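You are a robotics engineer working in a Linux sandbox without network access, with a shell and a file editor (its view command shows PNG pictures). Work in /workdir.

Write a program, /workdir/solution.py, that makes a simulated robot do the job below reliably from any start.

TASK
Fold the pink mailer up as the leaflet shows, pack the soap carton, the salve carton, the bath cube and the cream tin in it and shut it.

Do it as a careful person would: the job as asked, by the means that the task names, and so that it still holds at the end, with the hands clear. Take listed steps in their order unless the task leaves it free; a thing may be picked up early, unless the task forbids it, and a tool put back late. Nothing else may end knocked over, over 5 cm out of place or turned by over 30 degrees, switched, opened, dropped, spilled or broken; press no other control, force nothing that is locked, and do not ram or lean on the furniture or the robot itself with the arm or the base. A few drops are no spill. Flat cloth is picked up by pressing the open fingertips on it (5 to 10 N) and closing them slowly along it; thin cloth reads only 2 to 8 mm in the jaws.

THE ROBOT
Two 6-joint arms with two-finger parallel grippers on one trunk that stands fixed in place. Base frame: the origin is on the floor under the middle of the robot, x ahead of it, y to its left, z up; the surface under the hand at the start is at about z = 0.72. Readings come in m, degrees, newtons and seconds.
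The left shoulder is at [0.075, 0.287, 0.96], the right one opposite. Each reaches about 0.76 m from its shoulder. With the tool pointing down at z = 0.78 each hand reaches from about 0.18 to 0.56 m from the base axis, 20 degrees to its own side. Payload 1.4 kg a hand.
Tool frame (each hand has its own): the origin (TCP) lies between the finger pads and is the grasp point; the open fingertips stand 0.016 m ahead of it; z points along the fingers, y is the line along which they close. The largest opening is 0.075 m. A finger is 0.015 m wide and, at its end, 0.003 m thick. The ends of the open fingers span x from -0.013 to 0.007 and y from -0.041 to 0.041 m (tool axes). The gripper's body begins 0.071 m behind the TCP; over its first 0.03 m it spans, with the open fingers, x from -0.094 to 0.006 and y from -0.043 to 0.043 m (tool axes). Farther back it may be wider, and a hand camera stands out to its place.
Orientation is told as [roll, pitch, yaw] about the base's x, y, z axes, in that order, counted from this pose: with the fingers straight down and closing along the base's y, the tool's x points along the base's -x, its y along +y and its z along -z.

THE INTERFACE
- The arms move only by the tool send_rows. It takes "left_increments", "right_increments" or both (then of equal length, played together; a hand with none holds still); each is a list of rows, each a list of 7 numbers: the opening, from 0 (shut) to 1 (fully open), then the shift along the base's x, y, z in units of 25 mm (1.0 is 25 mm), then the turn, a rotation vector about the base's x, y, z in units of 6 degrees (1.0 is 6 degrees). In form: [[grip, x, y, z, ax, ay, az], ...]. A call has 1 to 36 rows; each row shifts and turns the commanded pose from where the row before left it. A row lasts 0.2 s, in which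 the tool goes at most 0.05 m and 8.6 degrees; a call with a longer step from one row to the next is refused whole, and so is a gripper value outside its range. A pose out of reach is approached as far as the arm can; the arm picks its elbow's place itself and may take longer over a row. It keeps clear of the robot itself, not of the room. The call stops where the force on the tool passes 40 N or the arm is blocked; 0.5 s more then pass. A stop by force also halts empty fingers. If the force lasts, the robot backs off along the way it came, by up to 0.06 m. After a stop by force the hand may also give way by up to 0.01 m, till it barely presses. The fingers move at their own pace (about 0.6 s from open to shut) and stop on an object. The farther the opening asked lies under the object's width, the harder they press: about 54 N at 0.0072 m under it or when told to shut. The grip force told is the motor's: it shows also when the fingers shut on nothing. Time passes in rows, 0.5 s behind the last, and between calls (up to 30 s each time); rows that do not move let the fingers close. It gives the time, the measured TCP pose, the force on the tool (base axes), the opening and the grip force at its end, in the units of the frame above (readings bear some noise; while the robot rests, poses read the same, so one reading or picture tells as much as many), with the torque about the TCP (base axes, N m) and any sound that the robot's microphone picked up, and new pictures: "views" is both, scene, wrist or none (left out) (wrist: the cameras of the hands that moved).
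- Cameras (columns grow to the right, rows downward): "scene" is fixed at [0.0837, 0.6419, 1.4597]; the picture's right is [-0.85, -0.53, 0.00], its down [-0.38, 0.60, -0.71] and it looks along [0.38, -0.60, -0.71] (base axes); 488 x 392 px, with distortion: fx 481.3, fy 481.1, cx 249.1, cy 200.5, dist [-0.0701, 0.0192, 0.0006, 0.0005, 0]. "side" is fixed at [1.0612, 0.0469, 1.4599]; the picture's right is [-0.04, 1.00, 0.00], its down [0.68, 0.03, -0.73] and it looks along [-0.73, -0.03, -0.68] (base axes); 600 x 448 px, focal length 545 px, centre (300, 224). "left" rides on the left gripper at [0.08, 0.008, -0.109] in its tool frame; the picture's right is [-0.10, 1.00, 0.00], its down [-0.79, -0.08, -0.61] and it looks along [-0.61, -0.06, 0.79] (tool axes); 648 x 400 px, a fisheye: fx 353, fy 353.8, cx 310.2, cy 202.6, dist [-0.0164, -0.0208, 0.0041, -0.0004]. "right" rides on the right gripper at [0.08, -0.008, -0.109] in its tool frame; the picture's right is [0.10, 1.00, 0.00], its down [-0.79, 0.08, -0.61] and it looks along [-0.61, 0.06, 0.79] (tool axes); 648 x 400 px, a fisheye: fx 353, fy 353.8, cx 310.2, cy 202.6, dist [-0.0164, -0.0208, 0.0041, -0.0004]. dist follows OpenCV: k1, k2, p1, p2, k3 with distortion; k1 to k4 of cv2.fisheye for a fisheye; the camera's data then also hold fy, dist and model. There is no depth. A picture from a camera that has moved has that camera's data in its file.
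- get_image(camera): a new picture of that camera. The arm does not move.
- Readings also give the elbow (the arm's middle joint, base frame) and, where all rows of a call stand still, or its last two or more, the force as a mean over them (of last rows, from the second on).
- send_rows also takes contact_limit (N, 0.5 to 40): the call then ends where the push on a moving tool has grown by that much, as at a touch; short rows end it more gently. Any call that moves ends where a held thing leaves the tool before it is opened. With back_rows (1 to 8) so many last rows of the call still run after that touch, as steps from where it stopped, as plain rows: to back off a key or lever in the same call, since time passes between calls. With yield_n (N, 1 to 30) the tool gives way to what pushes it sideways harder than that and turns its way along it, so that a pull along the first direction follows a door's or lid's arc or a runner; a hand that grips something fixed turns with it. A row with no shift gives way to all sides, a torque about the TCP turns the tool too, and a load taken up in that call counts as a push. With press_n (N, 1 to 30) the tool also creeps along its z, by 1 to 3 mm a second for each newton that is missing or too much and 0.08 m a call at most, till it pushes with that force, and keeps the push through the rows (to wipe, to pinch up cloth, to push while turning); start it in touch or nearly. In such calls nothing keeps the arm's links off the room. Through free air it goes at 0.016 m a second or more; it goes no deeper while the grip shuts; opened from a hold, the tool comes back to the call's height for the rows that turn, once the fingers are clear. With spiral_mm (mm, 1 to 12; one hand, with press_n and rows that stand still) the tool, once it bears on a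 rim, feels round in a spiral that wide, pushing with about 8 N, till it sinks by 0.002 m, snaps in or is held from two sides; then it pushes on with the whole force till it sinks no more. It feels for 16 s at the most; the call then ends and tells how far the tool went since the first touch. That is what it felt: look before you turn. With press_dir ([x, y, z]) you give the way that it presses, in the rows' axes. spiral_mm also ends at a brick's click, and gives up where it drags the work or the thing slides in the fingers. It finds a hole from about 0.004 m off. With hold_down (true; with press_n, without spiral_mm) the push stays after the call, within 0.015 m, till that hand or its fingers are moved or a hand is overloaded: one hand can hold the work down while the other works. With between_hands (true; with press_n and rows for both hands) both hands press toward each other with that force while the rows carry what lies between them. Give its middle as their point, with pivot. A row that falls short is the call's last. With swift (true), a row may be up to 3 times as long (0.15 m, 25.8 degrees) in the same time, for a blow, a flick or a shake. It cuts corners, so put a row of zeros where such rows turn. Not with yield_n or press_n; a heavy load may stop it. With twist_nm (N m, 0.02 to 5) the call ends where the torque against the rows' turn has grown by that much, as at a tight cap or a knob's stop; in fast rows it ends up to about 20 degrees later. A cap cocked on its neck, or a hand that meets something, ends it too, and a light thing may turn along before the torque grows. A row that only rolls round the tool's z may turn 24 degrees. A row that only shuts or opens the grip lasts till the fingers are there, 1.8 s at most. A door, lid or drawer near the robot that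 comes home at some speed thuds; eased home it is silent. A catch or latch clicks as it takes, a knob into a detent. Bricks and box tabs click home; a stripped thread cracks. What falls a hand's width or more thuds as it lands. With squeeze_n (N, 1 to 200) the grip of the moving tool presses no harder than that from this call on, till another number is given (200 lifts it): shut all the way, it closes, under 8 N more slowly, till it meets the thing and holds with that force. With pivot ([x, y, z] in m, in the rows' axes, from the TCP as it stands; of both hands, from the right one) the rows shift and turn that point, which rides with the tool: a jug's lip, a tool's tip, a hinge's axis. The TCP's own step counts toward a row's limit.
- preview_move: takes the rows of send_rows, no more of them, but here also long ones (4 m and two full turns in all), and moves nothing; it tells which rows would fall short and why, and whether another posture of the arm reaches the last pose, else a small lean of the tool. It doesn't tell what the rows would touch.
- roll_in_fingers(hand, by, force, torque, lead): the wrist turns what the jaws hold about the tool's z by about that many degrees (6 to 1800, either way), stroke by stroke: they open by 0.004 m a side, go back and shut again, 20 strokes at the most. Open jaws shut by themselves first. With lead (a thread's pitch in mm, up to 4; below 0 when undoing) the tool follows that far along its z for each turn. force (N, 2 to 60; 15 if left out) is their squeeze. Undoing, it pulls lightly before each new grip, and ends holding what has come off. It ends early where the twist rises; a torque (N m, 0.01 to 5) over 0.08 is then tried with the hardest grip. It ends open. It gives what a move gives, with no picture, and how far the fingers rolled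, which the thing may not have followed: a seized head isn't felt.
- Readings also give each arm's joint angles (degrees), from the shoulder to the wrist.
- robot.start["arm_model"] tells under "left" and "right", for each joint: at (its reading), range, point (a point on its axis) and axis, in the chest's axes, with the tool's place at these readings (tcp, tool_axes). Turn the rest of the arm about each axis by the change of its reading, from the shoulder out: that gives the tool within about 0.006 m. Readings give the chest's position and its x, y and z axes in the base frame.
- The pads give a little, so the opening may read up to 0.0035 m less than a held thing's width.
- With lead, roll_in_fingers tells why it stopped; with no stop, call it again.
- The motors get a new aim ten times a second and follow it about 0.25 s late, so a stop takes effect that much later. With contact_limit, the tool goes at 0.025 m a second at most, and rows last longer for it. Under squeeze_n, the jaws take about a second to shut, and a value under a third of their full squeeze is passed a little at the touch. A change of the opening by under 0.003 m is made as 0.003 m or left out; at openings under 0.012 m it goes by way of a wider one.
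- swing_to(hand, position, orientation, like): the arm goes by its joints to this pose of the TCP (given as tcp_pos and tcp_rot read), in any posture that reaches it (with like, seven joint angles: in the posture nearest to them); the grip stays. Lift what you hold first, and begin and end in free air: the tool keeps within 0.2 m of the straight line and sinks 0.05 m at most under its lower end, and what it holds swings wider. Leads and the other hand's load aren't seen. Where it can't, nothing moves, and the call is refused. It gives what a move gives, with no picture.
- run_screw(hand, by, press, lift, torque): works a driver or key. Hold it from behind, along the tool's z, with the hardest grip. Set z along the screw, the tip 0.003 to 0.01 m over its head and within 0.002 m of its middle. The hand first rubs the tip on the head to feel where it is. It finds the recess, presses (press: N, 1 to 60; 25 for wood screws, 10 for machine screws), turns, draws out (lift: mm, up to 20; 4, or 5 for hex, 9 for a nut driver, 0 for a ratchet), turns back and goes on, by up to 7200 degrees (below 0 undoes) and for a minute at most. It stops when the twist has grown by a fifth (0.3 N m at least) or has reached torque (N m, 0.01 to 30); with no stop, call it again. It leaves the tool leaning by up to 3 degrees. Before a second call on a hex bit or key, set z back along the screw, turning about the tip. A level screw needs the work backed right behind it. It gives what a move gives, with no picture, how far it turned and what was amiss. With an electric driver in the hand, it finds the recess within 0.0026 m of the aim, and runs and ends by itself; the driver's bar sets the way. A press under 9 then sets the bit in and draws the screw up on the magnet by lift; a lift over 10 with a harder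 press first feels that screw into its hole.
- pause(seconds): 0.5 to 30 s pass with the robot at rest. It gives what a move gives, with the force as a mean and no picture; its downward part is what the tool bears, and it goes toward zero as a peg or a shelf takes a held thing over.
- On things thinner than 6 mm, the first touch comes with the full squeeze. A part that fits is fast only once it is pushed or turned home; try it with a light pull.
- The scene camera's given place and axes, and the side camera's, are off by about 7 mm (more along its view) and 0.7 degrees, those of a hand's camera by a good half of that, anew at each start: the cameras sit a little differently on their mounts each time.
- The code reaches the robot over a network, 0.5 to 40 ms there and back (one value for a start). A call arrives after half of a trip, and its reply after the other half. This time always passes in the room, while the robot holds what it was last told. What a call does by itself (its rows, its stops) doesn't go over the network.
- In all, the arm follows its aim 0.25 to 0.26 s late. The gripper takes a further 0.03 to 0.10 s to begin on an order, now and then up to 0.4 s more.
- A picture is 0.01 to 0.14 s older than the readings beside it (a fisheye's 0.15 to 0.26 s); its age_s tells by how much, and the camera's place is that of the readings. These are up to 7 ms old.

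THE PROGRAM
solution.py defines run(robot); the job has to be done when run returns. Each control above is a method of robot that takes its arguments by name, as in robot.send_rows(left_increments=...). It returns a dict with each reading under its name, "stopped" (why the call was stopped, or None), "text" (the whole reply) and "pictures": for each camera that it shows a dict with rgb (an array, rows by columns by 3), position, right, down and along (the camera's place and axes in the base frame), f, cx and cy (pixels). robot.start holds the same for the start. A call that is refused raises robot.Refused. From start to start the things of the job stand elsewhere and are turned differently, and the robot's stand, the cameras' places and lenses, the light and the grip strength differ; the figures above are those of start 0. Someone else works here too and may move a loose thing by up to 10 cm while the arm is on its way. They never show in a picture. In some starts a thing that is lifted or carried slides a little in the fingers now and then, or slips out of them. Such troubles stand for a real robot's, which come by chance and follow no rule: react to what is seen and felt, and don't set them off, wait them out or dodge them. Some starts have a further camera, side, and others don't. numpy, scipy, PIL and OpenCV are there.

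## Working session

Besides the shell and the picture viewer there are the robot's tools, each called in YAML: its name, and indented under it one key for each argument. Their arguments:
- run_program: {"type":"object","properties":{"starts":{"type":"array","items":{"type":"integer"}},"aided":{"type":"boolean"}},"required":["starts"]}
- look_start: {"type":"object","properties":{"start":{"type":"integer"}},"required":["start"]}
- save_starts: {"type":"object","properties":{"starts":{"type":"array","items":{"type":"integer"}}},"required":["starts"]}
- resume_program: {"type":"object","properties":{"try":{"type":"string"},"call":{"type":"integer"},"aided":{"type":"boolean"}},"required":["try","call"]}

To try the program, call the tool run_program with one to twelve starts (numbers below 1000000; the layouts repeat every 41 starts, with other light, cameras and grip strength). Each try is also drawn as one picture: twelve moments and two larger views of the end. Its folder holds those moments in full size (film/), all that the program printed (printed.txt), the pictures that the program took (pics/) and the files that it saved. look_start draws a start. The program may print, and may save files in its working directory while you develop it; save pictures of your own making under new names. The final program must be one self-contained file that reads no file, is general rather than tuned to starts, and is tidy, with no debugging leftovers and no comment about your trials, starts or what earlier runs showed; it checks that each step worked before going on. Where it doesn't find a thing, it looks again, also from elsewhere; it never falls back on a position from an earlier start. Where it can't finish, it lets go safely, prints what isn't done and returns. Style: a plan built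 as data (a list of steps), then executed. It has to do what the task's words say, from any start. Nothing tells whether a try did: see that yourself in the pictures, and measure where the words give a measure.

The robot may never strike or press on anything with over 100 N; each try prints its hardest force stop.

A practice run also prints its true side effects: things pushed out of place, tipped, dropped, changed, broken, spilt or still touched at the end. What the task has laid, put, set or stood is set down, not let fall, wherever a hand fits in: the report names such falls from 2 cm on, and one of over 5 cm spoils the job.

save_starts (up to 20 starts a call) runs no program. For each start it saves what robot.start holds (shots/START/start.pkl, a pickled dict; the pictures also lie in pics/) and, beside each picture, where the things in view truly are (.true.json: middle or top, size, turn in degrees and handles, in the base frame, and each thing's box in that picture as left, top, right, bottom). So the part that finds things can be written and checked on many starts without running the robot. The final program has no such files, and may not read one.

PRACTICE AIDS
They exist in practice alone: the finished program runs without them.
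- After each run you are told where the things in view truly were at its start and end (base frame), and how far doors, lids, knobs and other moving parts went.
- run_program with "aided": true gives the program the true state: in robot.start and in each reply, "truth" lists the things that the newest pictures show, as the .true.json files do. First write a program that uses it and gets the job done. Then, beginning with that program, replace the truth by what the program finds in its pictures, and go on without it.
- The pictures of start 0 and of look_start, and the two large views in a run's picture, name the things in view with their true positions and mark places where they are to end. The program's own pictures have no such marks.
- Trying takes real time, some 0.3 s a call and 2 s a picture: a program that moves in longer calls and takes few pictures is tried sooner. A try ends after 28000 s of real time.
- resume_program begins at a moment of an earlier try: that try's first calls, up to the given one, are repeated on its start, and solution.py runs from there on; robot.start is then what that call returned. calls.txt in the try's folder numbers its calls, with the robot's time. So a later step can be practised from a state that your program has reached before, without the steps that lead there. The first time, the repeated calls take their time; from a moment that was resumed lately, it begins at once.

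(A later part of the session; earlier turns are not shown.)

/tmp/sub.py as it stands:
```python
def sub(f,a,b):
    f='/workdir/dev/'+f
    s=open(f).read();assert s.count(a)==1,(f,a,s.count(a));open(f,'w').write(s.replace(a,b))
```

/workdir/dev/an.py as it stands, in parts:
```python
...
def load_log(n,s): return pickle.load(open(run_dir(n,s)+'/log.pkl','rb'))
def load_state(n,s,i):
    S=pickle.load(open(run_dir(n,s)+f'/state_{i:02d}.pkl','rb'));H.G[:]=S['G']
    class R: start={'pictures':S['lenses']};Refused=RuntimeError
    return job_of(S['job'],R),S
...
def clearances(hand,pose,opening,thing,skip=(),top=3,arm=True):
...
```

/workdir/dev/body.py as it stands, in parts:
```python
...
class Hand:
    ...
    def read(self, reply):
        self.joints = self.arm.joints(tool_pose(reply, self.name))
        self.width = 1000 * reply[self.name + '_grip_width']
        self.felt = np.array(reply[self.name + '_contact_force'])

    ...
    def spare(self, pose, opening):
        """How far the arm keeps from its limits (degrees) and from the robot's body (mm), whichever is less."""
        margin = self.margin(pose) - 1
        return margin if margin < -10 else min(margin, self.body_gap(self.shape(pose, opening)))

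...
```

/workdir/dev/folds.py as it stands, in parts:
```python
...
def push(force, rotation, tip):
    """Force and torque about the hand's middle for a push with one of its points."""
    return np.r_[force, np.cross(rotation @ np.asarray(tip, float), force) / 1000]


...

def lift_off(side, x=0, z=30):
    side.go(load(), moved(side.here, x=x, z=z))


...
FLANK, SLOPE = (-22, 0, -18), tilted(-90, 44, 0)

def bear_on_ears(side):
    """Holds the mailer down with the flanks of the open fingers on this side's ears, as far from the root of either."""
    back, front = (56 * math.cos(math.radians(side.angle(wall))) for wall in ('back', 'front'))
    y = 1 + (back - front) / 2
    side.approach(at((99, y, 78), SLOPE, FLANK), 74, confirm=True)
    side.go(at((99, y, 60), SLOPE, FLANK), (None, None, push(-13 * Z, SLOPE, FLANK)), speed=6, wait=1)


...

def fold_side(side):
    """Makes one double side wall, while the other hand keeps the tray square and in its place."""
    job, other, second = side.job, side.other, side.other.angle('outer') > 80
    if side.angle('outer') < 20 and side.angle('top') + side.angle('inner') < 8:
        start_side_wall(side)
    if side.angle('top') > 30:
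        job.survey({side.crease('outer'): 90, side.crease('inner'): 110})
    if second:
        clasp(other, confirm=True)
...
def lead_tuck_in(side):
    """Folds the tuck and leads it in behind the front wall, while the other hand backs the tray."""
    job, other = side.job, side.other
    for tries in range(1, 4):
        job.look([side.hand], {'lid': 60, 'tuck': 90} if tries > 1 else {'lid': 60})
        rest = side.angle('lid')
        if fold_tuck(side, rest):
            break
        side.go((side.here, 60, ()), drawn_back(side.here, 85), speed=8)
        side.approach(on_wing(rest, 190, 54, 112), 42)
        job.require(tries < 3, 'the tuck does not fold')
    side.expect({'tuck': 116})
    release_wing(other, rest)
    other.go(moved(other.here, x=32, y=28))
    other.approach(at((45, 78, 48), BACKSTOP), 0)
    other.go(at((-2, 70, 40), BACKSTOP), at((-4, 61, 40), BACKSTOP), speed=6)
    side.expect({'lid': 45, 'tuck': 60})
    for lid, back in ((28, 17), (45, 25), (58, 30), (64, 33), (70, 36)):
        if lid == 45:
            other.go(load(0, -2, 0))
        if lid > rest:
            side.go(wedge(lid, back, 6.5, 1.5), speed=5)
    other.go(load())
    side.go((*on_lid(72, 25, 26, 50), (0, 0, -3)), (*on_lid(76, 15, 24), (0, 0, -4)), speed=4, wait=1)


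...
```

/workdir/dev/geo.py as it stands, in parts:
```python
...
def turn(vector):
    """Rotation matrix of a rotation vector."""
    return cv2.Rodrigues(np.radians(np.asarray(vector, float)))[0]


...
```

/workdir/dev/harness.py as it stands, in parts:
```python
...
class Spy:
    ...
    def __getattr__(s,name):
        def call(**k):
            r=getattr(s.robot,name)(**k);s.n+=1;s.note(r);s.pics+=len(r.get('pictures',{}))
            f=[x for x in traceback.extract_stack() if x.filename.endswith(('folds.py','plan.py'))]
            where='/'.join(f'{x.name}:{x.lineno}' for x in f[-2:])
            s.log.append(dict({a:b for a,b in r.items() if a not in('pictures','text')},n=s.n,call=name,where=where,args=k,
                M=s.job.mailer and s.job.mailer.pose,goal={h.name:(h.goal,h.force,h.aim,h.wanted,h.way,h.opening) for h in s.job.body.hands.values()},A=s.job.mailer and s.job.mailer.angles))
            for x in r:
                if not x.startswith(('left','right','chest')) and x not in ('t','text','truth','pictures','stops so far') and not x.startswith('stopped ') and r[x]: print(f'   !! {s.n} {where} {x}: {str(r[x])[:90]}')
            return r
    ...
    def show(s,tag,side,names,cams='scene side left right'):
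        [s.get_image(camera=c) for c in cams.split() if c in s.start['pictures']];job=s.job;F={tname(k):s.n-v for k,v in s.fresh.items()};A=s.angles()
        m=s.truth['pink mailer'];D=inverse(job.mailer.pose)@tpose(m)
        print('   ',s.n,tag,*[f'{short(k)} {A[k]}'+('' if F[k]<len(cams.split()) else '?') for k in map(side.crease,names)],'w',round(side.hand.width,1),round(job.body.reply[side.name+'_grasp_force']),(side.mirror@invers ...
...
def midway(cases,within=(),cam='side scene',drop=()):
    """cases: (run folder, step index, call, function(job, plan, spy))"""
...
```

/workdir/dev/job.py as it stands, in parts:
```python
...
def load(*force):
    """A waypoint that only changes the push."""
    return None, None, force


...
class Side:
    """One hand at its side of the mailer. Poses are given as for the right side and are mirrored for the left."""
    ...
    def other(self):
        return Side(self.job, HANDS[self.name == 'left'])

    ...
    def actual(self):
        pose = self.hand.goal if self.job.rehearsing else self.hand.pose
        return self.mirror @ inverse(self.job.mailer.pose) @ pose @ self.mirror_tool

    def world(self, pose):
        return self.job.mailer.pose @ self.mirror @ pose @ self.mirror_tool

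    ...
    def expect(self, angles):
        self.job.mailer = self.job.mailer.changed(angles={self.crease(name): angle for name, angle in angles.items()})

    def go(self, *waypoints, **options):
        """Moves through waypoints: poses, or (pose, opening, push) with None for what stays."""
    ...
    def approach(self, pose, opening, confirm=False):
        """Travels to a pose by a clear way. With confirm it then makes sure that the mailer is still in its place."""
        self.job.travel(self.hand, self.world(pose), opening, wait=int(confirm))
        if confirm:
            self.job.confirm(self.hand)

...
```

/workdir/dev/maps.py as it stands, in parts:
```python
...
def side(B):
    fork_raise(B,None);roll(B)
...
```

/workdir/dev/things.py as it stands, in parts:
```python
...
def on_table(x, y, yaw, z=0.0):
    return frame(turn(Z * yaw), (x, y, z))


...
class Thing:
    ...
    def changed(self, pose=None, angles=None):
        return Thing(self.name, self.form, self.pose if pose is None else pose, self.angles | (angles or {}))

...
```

```bash
cd /workdir/dev; sed -n 1,75p things.py
```

```text
from geo import *

# ---------------------------------------------------------------- the things
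# The mailer's frame: the origin is on the table under the middle of the bottom,
# x points to its right side, y to its back, z up.

CARD = 2.7


def mirrored(half):
    return half + [(-x, y) for x, y in reversed(half) if x]


def arc(x, y, radius, begin, end, count=5):
    return [(x + radius * math.cos(a), y + radius * math.sin(a)) for a in np.radians(np.linspace(begin, end, count))]


def die_cut():
    """Panels as name: (parent, point of the crease, its axis, outline in the flat blank)."""
    panels = {
        'bottom': (None, (0, 0), Z, mirrored([(98.3, -54), (98.3, 54)])),
        'front': ('bottom', (0, -54), -X, mirrored(arc(0, -112, 11, 90, 0) + [(95, -112), (95, -54)])),
        'back': ('bottom', (0, 54), X, mirrored([(95, 54), (95, 111.7)])),
        'lid': ('back', (0, 111.7), X, mirrored([(87, 111.7), (87, 216.2)])),
        'tuck': ('lid', (0, 216.2), X, mirrored([(82, 216.2)] + arc(64, 249.3, 18, 0, 90))),
    }
    ear = [(95, 57), (145, 57), (145, 96), (120, 110), (95, 110)]
    wing = [(87, 115), (103, 119), (118, 131), (130, 147.5), (136, 161), (136, 192), (87, 211)]
    inner = [(163, 51), (219.7, 50), (219.7, 39), (222.3, 37), (222.3, 20), (219.7, 18)]
    inner += [(x, -y) for x, y in reversed(inner)]
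    for side, s in (('right ', 1), ('left ', -1)):
        def own(points, sy=1):
            return [(s * x, sy * y) for x, y in points]
        panels.update({
            side + 'front ear': ('front', (s * 95, 0), -s * Y, own(ear, -1)),
            side + 'back ear': ('back', (s * 95, 0), -s * Y, own(ear)),
            side + 'outer': ('bottom', (s * 98.3, 0), -s * Y,
                             own([(98.3, -55.3), (156.3, -55.3), (156.3, 55.3), (98.3, 55.3)])),
            side + 'top': (side + 'outer', (s * 156.3, 0), -s * Y, own([(156.3, -51), (163, -51), (163, 51), (156.3, 51)])),
            side + 'inner': (side + 'top', (s * 163, 0), -s * Y, own(inner)),
            side + 'wing': ('lid', (s * 87, 0), -s * Y, own(wing)),
        })
    return panels


def round_about(outline, step):
    """Evenly spaced points along an outline, and its direction at each."""
    corners, points, along = np.array(outline, float), [], []
    for a, b in zip(corners, np.roll(corners, -1, 0)):
        count = max(1, round(np.linalg.norm(b - a) / step))
        points += [a + (b - a) * index / count for index in range(count)]
        along += [(b - a) / count] * count
    return np.array(points), np.array(along)


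def lifted(points, height):
    return np.c_[points, np.full(len(points), height)]


class Form:
    """Hinged slabs of one thickness, with points on their rims, round their faces and all over them."""

    def __init__(self, parts, thickness):
        self.parts, self.thickness = parts, thickness
        rims, self.faces, clouds = [], [], []
        for index, (_, _, _, outline) in enumerate(parts.values()):
            ring, along = round_about(outline, 5.0)
            for height in (0, thickness):
                rims.append(np.c_[lifted(ring + along / 2, height), lifted(unit(along), 0),
                                  lifted(np.full(len(ring), thickness - 2 * height), index)])
            layers = np.linspace(0, thickness, 3 + int(thickness / 2))
            self.faces += [(index, lifted(round_about(outline, 12.0)[0], height)) for height in layers]
            rims += [np.array([[*corner, height, *Z, 0, index]]) for corner in outline for height in layers[2:-2:2]]
            contour = np.array(outline, np.float32)
            inner = [(x, y) for x in np.arange(ring[:, 0].min() + 3, ring[:, 0].max(), 7.0)
```

```bash
cd /workdir/dev; cat > /tmp/t.py <<'E'
exec(open('/tmp/sub.py').read())
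sub('folds.py','''    for lid, back in ((28, 17), (45, 25), (58, 30), (64, 33), (70, 36)):
        if lid == 45:
            other.go(load(0, -2, 0))
        if lid > rest:
''','''    for lid, back in ((28, 17), (45, 25), (58, 30), (64, 33), (70, 36), (74, 37), (78, 38), (82, 38)):
        if lid == 45:
            other.go(load(0, -2, 0))
        if rest < lid <= 70 or lid > 70 and side.actual[2, 3] > 81:
''')
from an import *
for s in (29,20,19):
  for e in load_log(123,s):
    if 'bear_on_ears' in e['where'] or 'lift_off' in e['where'] and 'fold_side' in e['where']: print(s,e['n'],e['call'],e['where'])
E
python3 - < /tmp/t.py | head -20
```

```text
29 337 send_rows fold_side:319/lift_off:26
29 338 send_rows fold_side:324/bear_on_ears:194
29 339 get_image fold_side:324/bear_on_ears:194
29 340 get_image fold_side:324/bear_on_ears:194
29 341 get_image fold_side:324/bear_on_ears:194
29 342 send_rows fold_side:324/bear_on_ears:195
29 409 send_rows fold_side:324/bear_on_ears:194
29 410 send_rows fold_side:324/bear_on_ears:194
29 411 get_image fold_side:324/bear_on_ears:194
29 412 get_image fold_side:324/bear_on_ears:194
29 413 get_image fold_side:324/bear_on_ears:194
29 414 send_rows fold_side:324/bear_on_ears:195
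29 481 send_rows fold_side:324/bear_on_ears:194
29 482 get_image fold_side:324/bear_on_ears:194
29 483 get_image fold_side:324/bear_on_ears:194
29 484 get_image fold_side:324/bear_on_ears:194
29 485 send_rows fold_side:324/bear_on_ears:195
20 338 send_rows fold_side:319/lift_off:26
20 339 send_rows fold_side:324/bear_on_ears:194
20 340 get_image fold_side:324/bear_on_ears:194
```

```bash
cat > /workdir/solution.py <<'E'
import sys; sys.path.insert(0,'/workdir/dev')
from harness import *
def fn(job,plan,spy):
    s=Side(job,'left');N=('front','back','front ear','back ear')
    for F,dy,fy in ((13,0,0),(19,0,0),(25,0,0),(13,-4,0),(19,-3,0),(19,-6,0)):
        print('force',F,'dy',dy)
        s.approach(at((99,1+dy,78),SLOPE,FLANK),74)
        s.go(at((99,1+dy,60),SLOPE,FLANK),(None,None,push(-F*Z+fy*Y,SLOPE,FLANK)),speed=6,wait=1)
        spy.show('bear',s,N,'side scene')
        for o in (27,34,22):
            s.go((at((97,dy,46+o/5),SLOPE,FLANK),o),speed=1,wait=1);spy.show(f'g{o}',s,N,'side scene')
        lift_off(s,x=10,z=35)
run=midway([('123_start29',6,341,fn)])
E
```

```text
(no output)
```

resume_program:
  try: "123_start29"
  call: 341
  aided: true

```text
start 29: the program ran to its end; ended at 686 s after 4 calls; force stops 0; side effects: parcel left front ear is still touched; parcel left back ear is still touched; picture: runs/124_start29/film.png
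truly, at the start (base frame, m): pink mailer middle [0.349, -0.056, 0.721], turned -68.0 degrees; soap carton middle [0.29, 0.313, 0.73], turned -77.0 degrees; pink mailer inside top [0.353, -0.054, 0.723], turned -68.0 degrees; salve carton middle [0.293, -0.323, 0.73], turned -99.0 degrees; bath cube middle [0.397, 0.344, 0.731], turned -79.0 degrees; cream tin middle [0.41, -0.317, 0.729], turned -100.0 degrees; pink mailer left wall top middle [0.289, 0.092, 0.721], turned to 0.0 degrees (shut 90.0, open 0.0); pink mailer left inner wall middle [0.277, 0.122, 0.721], turned to 0.0 degrees (shut 90.0, open 0.0); pink mailer left outer wall middle [0.301, 0.062, 0.721], turned to -0.0 degrees (shut 90.0, open 0.0); pink mailer right front ear middle [0.319, -0.196, 0.721], turned to -0.0 degrees (shut 90.0, open 0.0); pink mailer right outer wall middle [0.398, -0.174, 0.721], turned to -0.0 degrees (shut 90.0, open 0.0); pink mailer right wall top middle [0.41, -0.204, 0.721], turned to 0.0 degrees (shut 90.0, open 0.0); pink mailer left back ear middle [0.38, 0.085, 0.721], turned to 0.0 degrees (shut 90.0, open 0.0); pink mailer right inner wall middle [0.422, -0.233, 0.721], turned to 0.0 degrees (shut 90.0, open 0.0); pink mailer left front ear middle [0.229, 0.023, 0.721], turned to -0.0 degrees (shut 90.0, open 0.0); pink mailer front wall middle [0.273, -0.087, 0.721], turned to 0.0 degrees (shut 90.0, open 0.0)
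truly, at the end (base frame, m): pink mailer middle [0.41, -0.031, 0.721], turned -91.0 degrees; soap carton middle [0.295, 0.401, 0.73], turned -47.0 degrees; pink mailer inside top [0.414, -0.031, 0.723], turned -91.0 degrees; salve carton middle [0.293, -0.323, 0.73], turned -99.0 degrees; bath cube middle [0.397, 0.344, 0.731], turned -79.0 degrees; cream tin middle [0.411, -0.403, 0.729], turned -100.0 degrees; pink mailer right wall top middle [0.407, -0.172, 0.764], turned to 54.4 degrees (shut 90.0, open 0.0); pink mailer right inner wall middle [0.407, -0.161, 0.794], turned to 13.5 degrees (shut 90.0, open 0.0); pink mailer left back ear middle [0.457, 0.066, 0.756], turned to 82.2 degrees (shut 90.0, open 0.0); pink mailer left front ear middle [0.375, 0.068, 0.754], turned to 81.9 degrees (shut 90.0, open 0.0); pink mailer right outer wall middle [0.407, -0.151, 0.741], turned to 42.8 degrees (shut 90.0, open 0.0); pink mailer left outer wall middle [0.414, 0.096, 0.722], turned to 0.1 degrees (shut 90.0, open 0.0); pink mailer right front ear middle [0.37, -0.128, 0.754], turned to 82.9 degrees (shut 90.0, open 0.0); pink mailer right back ear middle [0.452, -0.132, 0.756], turned to 77.6 degrees (shut 90.0, open 0.0); pink mailer left lid wing middle [0.513, 0.074, 0.822], turned to 0.0 degrees (shut 90.0, open 0.0); pink mailer left wall top middle [0.414, 0.129, 0.722], turned to -0.8 degrees (shut 90.0, open 0.0)
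truly, parts that move: pink mailer left wall top turns from 90 (shut) to 0 (open) degrees: 0 at the start, -0.8 to 0.3 on the way, -0.8 at the end; pink mailer left inner wall turns from 90 (shut) to 0 (open) degrees: 0 at the start, 0 to 38.3 on the way, 12.1 at the end; pink mailer left outer wall turns from 90 (shut) to 0 (open) degrees: -0 at the start, -0.1 to 0.8 on the way, 0.1 at the end; pink mailer right front ear turns from 90 (shut) to 0 (open) degrees: -0 at the start, -34.8 to 161.8 on the way, 82.9 at the end; pink mailer right outer wall turns from 90 (shut) to 0 (open) degrees: -0 at the start, -0 to 87.8 on the way, 42.8 at the end; pink mailer right wall top turns from 90 (shut) to 0 (open) degrees: 0 at the start, -0.7 to 102.4 on the way, 54.4 at the end; pink mailer left back ear turns from 90 (shut) to 0 (open) degrees: 0 at the start, -29.3 to 157 on the way, 82.2 at the end; pink mailer right inner wall turns from 90 (shut) to 0 (open) degrees: 0 at the start, 0 to 37.2 on the way, 13.5 at the end
midway 123_start29 341
force 13 dy 0
Traceback (most recent call last):
  File "/workdir/dev/harness.py", line 171, in run
    try: fn(job,rebuild(job,S['plan']),spy)
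         ~~^^^^^^^^^^^^^^^^^^^^^^^^^^^^^^^^
  File "solution.py", line 9, in fn
    spy.show('bear',s,N,'side scene')
    ~~~~~~~~^^^^^^^^^^^^^^^^^^^^^^^^^
  File "/workdir/dev/harness.py", line 58, in show
    print('   ',s.n,tag,*[f'{short(k)} {A[k]}'+('' if F[k]<len(cams.split()) else '?') for k in map(side.crease,names)],'w',round(side.hand.width,1),round(job.body.reply[side.name+'_grasp_force']),(si                                                      ~^^^
KeyError: 'front'
end call 345 t 686 real 6
```

```bash
cd /workdir/dev; sed -i "s/('' if F\[k\]<len/('' if F.get(k,0)<len/" harness.py
```

```text
(no output)
```

resume_program:
  try: "123_start29"
  call: 341
  aided: true

```text
start 29: the program ran to its end; ended at 748 s after 84 calls; force stops 0; side effects: none; picture: runs/125_start29/film.png
truly, at the start (base frame, m): pink mailer middle [0.349, -0.056, 0.721], turned -68.0 degrees; soap carton middle [0.29, 0.313, 0.73], turned -77.0 degrees; pink mailer inside top [0.353, -0.054, 0.723], turned -68.0 degrees; salve carton middle [0.293, -0.323, 0.73], turned -99.0 degrees; bath cube middle [0.397, 0.344, 0.731], turned -79.0 degrees; cream tin middle [0.41, -0.317, 0.729], turned -100.0 degrees; pink mailer left wall top middle [0.289, 0.092, 0.721], turned to 0.0 degrees (shut 90.0, open 0.0); pink mailer left inner wall middle [0.277, 0.122, 0.721], turned to 0.0 degrees (shut 90.0, open 0.0); pink mailer left outer wall middle [0.301, 0.062, 0.721], turned to -0.0 degrees (shut 90.0, open 0.0); pink mailer right front ear middle [0.319, -0.196, 0.721], turned to -0.0 degrees (shut 90.0, open 0.0); pink mailer right outer wall middle [0.398, -0.174, 0.721], turned to -0.0 degrees (shut 90.0, open 0.0); pink mailer right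 wall top middle [0.41, -0.204, 0.721], turned to 0.0 degrees (shut 90.0, open 0.0); pink mailer left back ear middle [0.38, 0.085, 0.721], turned to 0.0 degrees (shut 90.0, open 0.0); pink mailer right inner wall middle [0.422, -0.233, 0.721], turned to 0.0 degrees (shut 90.0, open 0.0); pink mailer left front ear middle [0.229, 0.023, 0.721], turned to -0.0 degrees (shut 90.0, open 0.0); pink mailer front wall middle [0.273, -0.087, 0.721], turned to 0.0 degrees (shut 90.0, open 0.0)
truly, at the end (base frame, m): pink mailer middle [0.331, -0.063, 0.743], turned -96.0 degrees; soap carton middle [0.295, 0.401, 0.73], turned -47.0 degrees; pink mailer inside top [0.335, -0.063, 0.743], turned -96.0 degrees; salve carton middle [0.293, -0.323, 0.73], turned -99.0 degrees; bath cube middle [0.397, 0.344, 0.731], turned -79.0 degrees; cream tin middle [0.411, -0.403, 0.729], turned -100.0 degrees; pink mailer right inner wall middle [0.345, -0.198, 0.809], turned to 13.5 degrees (shut 90.0, open 0.0); pink mailer right back ear middle [0.396, -0.171, 0.745], turned to 77.1 degrees (shut 90.0, open 0.0); pink mailer right wall top middle [0.331, -0.206, 0.781], turned to 54.5 degrees (shut 90.0, open 0.0); pink mailer right outer wall middle [0.325, -0.183, 0.76], turned to 40.7 degrees (shut 90.0, open 0.0); pink mailer left back ear middle [0.419, 0.027, 0.745], turned to 80.4 degrees (shut 90.0, open 0.0); pink mailer left front ear middle [0.322, 0.039, 0.786], turned to 76.8 degrees (shut 90.0, open 0.0); pink mailer left outer wall middle [0.345, 0.064, 0.743], turned to -0.1 degrees (shut 90.0, open 0.0); pink mailer left wall top middle [0.349, 0.096, 0.743], turned to -0.9 degrees (shut 90.0, open 0.0); pink mailer right front ear middle [0.3, -0.158, 0.786],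 turned to 82.6 degrees (shut 90.0, open 0.0); pink mailer right lid wing middle [0.478, -0.188, 0.722], turned to 0.4 degrees (shut 90.0, open 0.0)
truly, parts that move: pink mailer left wall top turns from 90 (shut) to 0 (open) degrees: 0 at the start, -1.7 to 0.1 on the way, -0.9 at the end; pink mailer left inner wall turns from 90 (shut) to 0 (open) degrees: 0 at the start, 0 to 11.3 on the way, 11.3 at the end; pink mailer left outer wall turns from 90 (shut) to 0 (open) degrees: -0 at the start, -3.6 to 0.7 on the way, -0.1 at the end; pink mailer right front ear turns from 90 (shut) to 0 (open) degrees: -0 at the start, -0 to 82.9 on the way, 82.6 at the end; pink mailer right outer wall turns from 90 (shut) to 0 (open) degrees: -0 at the start, -0 to 42.8 on the way, 40.7 at the end; pink mailer right wall top turns from 90 (shut) to 0 (open) degrees: 0 at the start, 0 to 54.5 on the way, 54.5 at the end; pink mailer left back ear turns from 90 (shut) to 0 (open) degrees: 0 at the start, 0 to 82 on the way, 80.4 at the end; pink mailer right inner wall turns from 90 (shut) to 0 (open) degrees: 0 at the start, 0 to 13.5 on the way, 13.5 at the end
r 81.2 w 26.3 0 [72.9 -0.1 48.3] box [-1.  0.  1.] 0
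    351 g34 front 79.0 back 86.6? LFear 82.4 LBear 82.0 w 33.8 0 [72.5 -0.  51.1] box [-1.  0.  1.] 0
    354 g22 front 83.7 back 86.6 LFear 81.9 LBear 81.4 w 20.9 0 [73.3  0.1 46.6] box [-1.  0.  1.] 0
force 19 dy 0
    359 bear front 85.4 back 74.9? LFear 81.4 LBear 81.2 w 73.3 0 [73.9  1.7 55.7] box [-1.  0.  1.] 0
    362 g27 front 81.4 back 74.9 LFear 81.2 LBear 80.7 w 26.6 0 [73.1  6.3 50.4] box [-0. -1.  1.] 0
    365 g34 front 80.8 back 92.3 LFear 81.2 LBear 80.7 w 33.5 0 [72.9  4.5 50.7] box [-0.  0.  1.] 0
    368 g22 front 80.8 back 92.3 LFear 81.2 LBear 80.9 w 21.4 0 [72.5  8.8 50.4] box [-0. -1.  1.] 0
force 25 dy 0
    373 bear front 81.3 back 79.2 LFear 76.8 LBear 54.0 w 72.4 2 [98.2 -2.8  2.8] box [  4. -52.  11.] 0
    376 g27 front 92.4 back 11.4 LFear 76.8 LBear 55.3 w 51.8 48 [98.8 -0.8  2.3] box [  6. -54.  13.] 12
    379 g34 front 93.5 back 12.0 LFear 76.8 LBear 55.3 w 51.8 50 [98.7 -0.4  2.8] box [  6. -54.  13.] 12
    382 g22 front 93.5 back 12.5 LFear 76.8 LBear 55.3 w 51.8 49 [98.5 -0.1  2.6] box [  6. -54.  13.] 13
force 13 dy -4
    387 bear front 107.6 back 27.3? LFear 76.8? LBear 62.2 w 73.4 0 [ 94.6 -27.9   7.8] box [ 24. -83.  10.] 22
    390 g27 front 105.8 back 27.3? LFear 76.8? LBear 62.4 w 27.4 0 [ 94.9 -27.7   4.2] box [ 24. -81.  10.] 25
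    393 g34 front 105.8 back 27.3? LFear 76.8? LBear 62.4 w 34.2 0 [ 94.7 -29.8   5. ] box [ 24. -81.  10.] 25
    396 g22 front 105.8 back 27.3? LFear 76.8? LBear 62.4 w 22.1 0 [ 93.9 -28.5   4. ] box [ 24. -81.  10.] 25
force 19 dy -3
    401 bear front 89.4 back 27.3? LFear 76.8 LBear 80.4 w 73.6 0 [ 97.7 -28.8   5.1] box [ 28. -88.   3.] 9
    404 g27 front 89.4 back 27.3? LFear 76.8? LBear 80.4 w 27.2 0 [ 97.3 -24.7   2.6] box [ 27. -84.   1.] 0
    407 g34 front 74.0 back 27.3? LFear 76.8? LBear 80.4 w 33.8 0 [ 96.9 -27.5   3.7] box [ 28. -85.   2.] 3
    410 g22 front 80.8 back 27.3? LFear 76.8 LBear 80.4 w 22.1 0 [ 96.6 -28.    2.8] box [ 27. -83.   1.] 0
force 19 dy -6
    415 bear front 86.6 back 27.3? LFear 76.8 LBear 80.4 w 73.8 0 [ 97.7 -32.2   5.1] box [ 30. -88.  -1.] 6
    418 g27 front 80.7 back 27.3? LFear 76.8 LBear 80.4 w 27.2 1 [ 97.1 -28.5   3. ] box [ 28. -82.  -4.] 0
    421 g34 front 81.9 back 27.3? LFear 76.8 LBear 80.4 w 33.8 0 [ 96.9 -31.3   3.5] box [ 29. -83.  -3.] 1
    424 g22 front 80.7 back 27.3? LFear 76.8 LBear 80.4 w 22.9 5 [ 96.8 -29.4   2.9] box [ 29. -81.  -4.] 0
end call 425 t 748 real 118
```

```bash
cd /workdir/dev; head -12 ../runs/125_start29/out.txt | cut -c1-150; grep -ho "front 1[4-8][0-9]\|back 1[4-8][0-9]" ../runs/*/printed.txt ../runs/*/out.txt | sort | uniq -c | tail -5; cat > /tmp/t.py <<'E'
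from an import *
job,S=load_state(123,29,6);s=Side(job,'left');s.expect({'front':90,'back':90,'front ear':82,'back ear':82})
for st in ((414,-31,-94),(405,0,-90),(430,-20,-90)):
  job.mailer=job.mailer.changed(on_table(*st))
  for yaw in (0,-8,-14):
    R=turn(Z*yaw)@SLOPE;p=s.world(at((97,0,57),R,FLANK))
    print(st,yaw,round(s.hand.spare(p,60)),[clearances(s.hand,p,o,job.mailer,skip=('left front ear','left back ear'),top=1) for o in (66,56)])
E
python3 - < /tmp/t.py
cat > /workdir/solution.py <<'E'
import sys; sys.path.insert(0,'/workdir/dev')
from harness import *
def fn(job,plan,spy):
    s=Side(job,'left');N=('front','back','front ear','back ear','wing','lid')
    for F,yaw in ((13,0),(13,-10),(16,-10)):
        print('force',F,'yaw',yaw);R=turn(Z*yaw)@SLOPE
        s.approach(at((99,1,78),R,FLANK),74)
        s.go(at((99,1,60),R,FLANK),(None,None,push(-F*Z,R,FLANK)),speed=6,wait=1)
        spy.show('bear',s,N,'side scene')
        for o in (66,58,52,46,40,50,38):
            s.go((at((97,0,57-max(0,50-o)/4),R,FLANK),o),speed=1,wait=3);spy.show(f'g{o}',s,N,'side scene')
        lift_off(s,x=10,z=35)
run=midway([('123_start29',6,341,fn)])
E
```

```text
midway 123_start29 341
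force 13 dy 0
    345 bear front 76.1 back 65.8? LFear 80.8 LBear 81.3 w 74.0 0 [72.6  2.2 57.8] box [-1.  0.  1.] 0
    348 g27 front 83.1 back 91.1? LFear 81.7 LBear 81.2 w 26.3 0 [72.9 -0.1 48.3] box [-1.  0.  1.] 0
    351 g34 front 79.0 back 86.6? LFear 82.4 LBear 82.0 w 33.8 0 [72.5 -0.  51.1] box [-1.  0.  1.] 0
    354 g22 front 83.7 back 86.6 LFear 81.9 LBear 81.4 w 20.9 0 [73.3  0.1 46.6] box [-1.  0.  1.] 0
force 19 dy 0
    359 bear front 85.4 back 74.9? LFear 81.4 LBear 81.2 w 73.3 0 [73.9  1.7 55.7] box [-1.  0.  1.] 0
    362 g27 front 81.4 back 74.9 LFear 81.2 LBear 80.7 w 26.6 0 [73.1  6.3 50.4] box [-0. -1.  1.] 0
    365 g34 front 80.8 back 92.3 LFear 81.2 LBear 80.7 w 33.5 0 [72.9  4.5 50.7] box [-0.  0.  1.] 0
    368 g22 front 80.8 back 92.3 LFear 81.2 LBear 80.9 w 21.4 0 [72.5  8.8 50.4] box [-0. -1.  1.] 0
force 25 dy 0
(414, -31, -94) 0 14 ['Lwing:2[-22, -56, -57, 0]', 'Lwing:1[-22, -51, -57, 0]']
(414, -31, -94) -8 3 ['Lwing:2[-6, -56, -57, 0]', 'Lwing:1[-6, -56, -63, 0]']
(414, -31, -94) -14 -5 ['Lwing:1[-6, -61, -63, 0]', 'Lwing:1[-7, -58, -68, 0]']
(405, 0, -90) 0 14 ['Lwing:2[-22, -56, -57, 0]', 'Lwing:1[-22, -51, -57, 0]']
(405, 0, -90) -8 3 ['Lwing:2[-6, -56, -57, 0]', 'Lwing:1[-6, -56, -63, 0]']
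(405, 0, -90) -14 -6 ['Lwing:1[-6, -61, -63, 0]', 'Lwing:1[-7, -58, -68, 0]']
(430, -20, -90) 0 11 ['Lwing:2[-22, -56, -57, 0]', 'Lwing:1[-22, -51, -57, 0]']
(430, -20, -90) -8 0 ['Lwing:2[-6, -56, -57, 0]', 'Lwing:1[-6, -56, -63, 0]']
(430, -20, -90) -14 -8 ['Lwing:1[-6, -61, -63, 0]', 'Lwing:1[-7, -58, -68, 0]']
```

resume_program:
  try: "123_start29"
  call: 341
  aided: true

```text
start 29: the program ran to its end; ended at 700 s after 26 calls; force stops 0; side effects: none; picture: runs/126_start29/film.png
truly, at the start (base frame, m): pink mailer middle [0.349, -0.056, 0.721], turned -68.0 degrees; soap carton middle [0.29, 0.313, 0.73], turned -77.0 degrees; pink mailer inside top [0.353, -0.054, 0.723], turned -68.0 degrees; salve carton middle [0.293, -0.323, 0.73], turned -99.0 degrees; bath cube middle [0.397, 0.344, 0.731], turned -79.0 degrees; cream tin middle [0.41, -0.317, 0.729], turned -100.0 degrees; pink mailer left wall top middle [0.289, 0.092, 0.721], turned to 0.0 degrees (shut 90.0, open 0.0); pink mailer left inner wall middle [0.277, 0.122, 0.721], turned to 0.0 degrees (shut 90.0, open 0.0); pink mailer left outer wall middle [0.301, 0.062, 0.721], turned to -0.0 degrees (shut 90.0, open 0.0); pink mailer right front ear middle [0.319, -0.196, 0.721], turned to -0.0 degrees (shut 90.0, open 0.0); pink mailer right outer wall middle [0.398, -0.174, 0.721], turned to -0.0 degrees (shut 90.0, open 0.0); pink mailer right wall top middle [0.41, -0.204, 0.721], turned to 0.0 degrees (shut 90.0, open 0.0); pink mailer left back ear middle [0.38, 0.085, 0.721], turned to 0.0 degrees (shut 90.0, open 0.0); pink mailer right inner wall middle [0.422, -0.233, 0.721], turned to 0.0 degrees (shut 90.0, open 0.0); pink mailer left front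 ear middle [0.229, 0.023, 0.721], turned to -0.0 degrees (shut 90.0, open 0.0); pink mailer front wall middle [0.273, -0.087, 0.721], turned to 0.0 degrees (shut 90.0, open 0.0)
truly, at the end (base frame, m): pink mailer middle [0.411, -0.031, 0.721], turned -92.0 degrees; soap carton middle [0.295, 0.401, 0.73], turned -47.0 degrees; pink mailer inside top [0.415, -0.032, 0.723], turned -92.0 degrees; salve carton middle [0.293, -0.323, 0.73], turned -99.0 degrees; bath cube middle [0.397, 0.344, 0.731], turned -79.0 degrees; cream tin middle [0.411, -0.403, 0.729], turned -100.0 degrees; pink mailer right wall top middle [0.407, -0.175, 0.761], turned to 54.4 degrees (shut 90.0, open 0.0); pink mailer right inner wall middle [0.407, -0.166, 0.792], turned to 13.5 degrees (shut 90.0, open 0.0); pink mailer right outer wall middle [0.407, -0.152, 0.74], turned to 38.9 degrees (shut 90.0, open 0.0); pink mailer left lid wing middle [0.489, 0.075, 0.83], turned to 0.0 degrees (shut 90.0, open 0.0); pink mailer left front ear middle [0.377, 0.068, 0.753], turned to 81.2 degrees (shut 90.0, open 0.0); pink mailer left back ear middle [0.45, 0.066, 0.753], turned to 80.6 degrees (shut 90.0, open 0.0); pink mailer right front ear middle [0.372, -0.128, 0.753], turned to 82.9 degrees (shut 90.0, open 0.0); pink mailer right back ear middle [0.445, -0.132, 0.753], turned to 77.7 degrees (shut 90.0, open 0.0); pink mailer left outer wall middle [0.414, 0.096, 0.722], turned to 0.1 degrees (shut 90.0, open 0.0); pink mailer lid middle [0.486, -0.033, 0.83], turned to -0.5 degrees (shut 90.0, open 0.0)
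truly, parts that move: pink mailer left wall top turns from 90 (shut) to 0 (open) degrees: 0 at the start, -0.8 to 0 on the way, -0.8 at the end; pink mailer left inner wall turns from 90 (shut) to 0 (open) degrees: 0 at the start, 0 to 0 on the way, 0 at the end; pink mailer left outer wall turns from 90 (shut) to 0 (open) degrees: -0 at the start, -0 to 0.1 on the way, 0.1 at the end; pink mailer right front ear turns from 90 (shut) to 0 (open) degrees: -0 at the start, -0 to 82.9 on the way, 82.9 at the end; pink mailer right outer wall turns from 90 (shut) to 0 (open) degrees: -0 at the start, -0 to 42.8 on the way, 38.9 at the end; pink mailer right wall top turns from 90 (shut) to 0 (open) degrees: 0 at the start, 0 to 54.4 on the way, 54.4 at the end; pink mailer left back ear turns from 90 (shut) to 0 (open) degrees: 0 at the start, 0 to 83.1 on the way, 80.6 at the end; pink mailer right inner wall turns from 90 (shut) to 0 (open) degrees: 0 at the start, 0 to 13.5 on the way, 13.5 at the end
midway 123_start29 341
force 13 yaw 0
    345 bear front 75.5 back 66.4? LFear 80.7 LBear 82.2 Lwing 0.0 lid 0.0 w 74.0 0 [72.6  0.5 57.9] box [-1.  0. -0.] 0
    348 g66 front 78.4 back 67.7? LFear 81.3 LBear 82.4 Lwing 0.0 lid 0.0 w 67.3 0 [72.2  2.5 56.8] box [-1.  0. -0.] 0
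    351 g58 front 78.4 back 73.1? LFear 81.3 LBear 82.6 Lwing 0.0 lid 0.0 w 58.0 0 [72.1  1.  55.4] box [-1.  0. -0.] 0
    354 g52 front 79.0 back 77.3? LFear 81.5 LBear 82.5 Lwing 0.0 lid 0.0 w 51.5 0 [72.   0.4 54.3] box [-1.  1. -0.] 0
    357 g46 front 79.6 back 80.8? LFear 81.5 LBear 82.3 Lwing 0.0 lid 0.0 w 45.7 0 [71.9 -0.1 53.1] box [-1.  1. -0.] 0
    360 g40 front 81.4 back 84.8? LFear 81.6 LBear 81.9 Lwing 0.0 lid 0.0 w 38.5 0 [72.1  0.2 51.4] box [-1.  1. -0.] 0
    363 g50 front 76.1 back 79.0? LFear 82.8 LBear 83.1 Lwing 0.0 lid 0.0 w 49.1 0 [71.5  0.  54.4] box [-1.  1. -0.] 0
    366 g38 front 79.6 back 85.4? LFear 82.6 LBear 82.7 Lwing 0.0 lid 0.0 w 36.7 0 [71.9  0.1 51.2] box [-1.  1. -0.] 0
force 13 yaw -10
STOPPED the left hand cannot reach [417.  36.  80.]
end call 367 t 700 real 31
```

```bash
cd /workdir; ls; ls dev; wc -l dev/*.py; ls runs | tail -5; cat /tmp/sub.py
```

```text
dev
dry.sh
pics
runs
shots
solution.py
start0
__pycache__
an.py
body.py
build.py
cal.pkl
cal0.py
cal1.py
calib.py
cam.py
dry.py
fit0.py
folds.py
geo.py
harness.py
job.py
kin.py
lab.py
ls.py
maps.py
model.py
mont.py
off.py
old
parts.py
plan.py
rig.py
sight.py
things.py
vt.py
    34 dev/an.py
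   311 dev/body.py
    17 dev/build.py
    38 dev/cal0.py
    24 dev/cal1.py
    42 dev/calib.py
    31 dev/cam.py
    57 dev/dry.py
    68 dev/fit0.py
   494 dev/folds.py
   113 dev/geo.py
   185 dev/harness.py
   373 dev/job.py
    67 dev/kin.py
   396 dev/lab.py
    11 dev/ls.py
    52 dev/maps.py
   107 dev/model.py
    16 dev/mont.py
    68 dev/off.py
    17 dev/parts.py
   399 dev/plan.py
   108 dev/rig.py
   266 dev/sight.py
   140 dev/things.py
    23 dev/vt.py
  3457 total
123_start29
123_start31
124_start29
125_start29
126_start29
def sub(f,a,b):
    f='/workdir/dev/'+f
    s=open(f).read();assert s.count(a)==1,(f,a,s.count(a));open(f,'w').write(s.replace(a,b))
```

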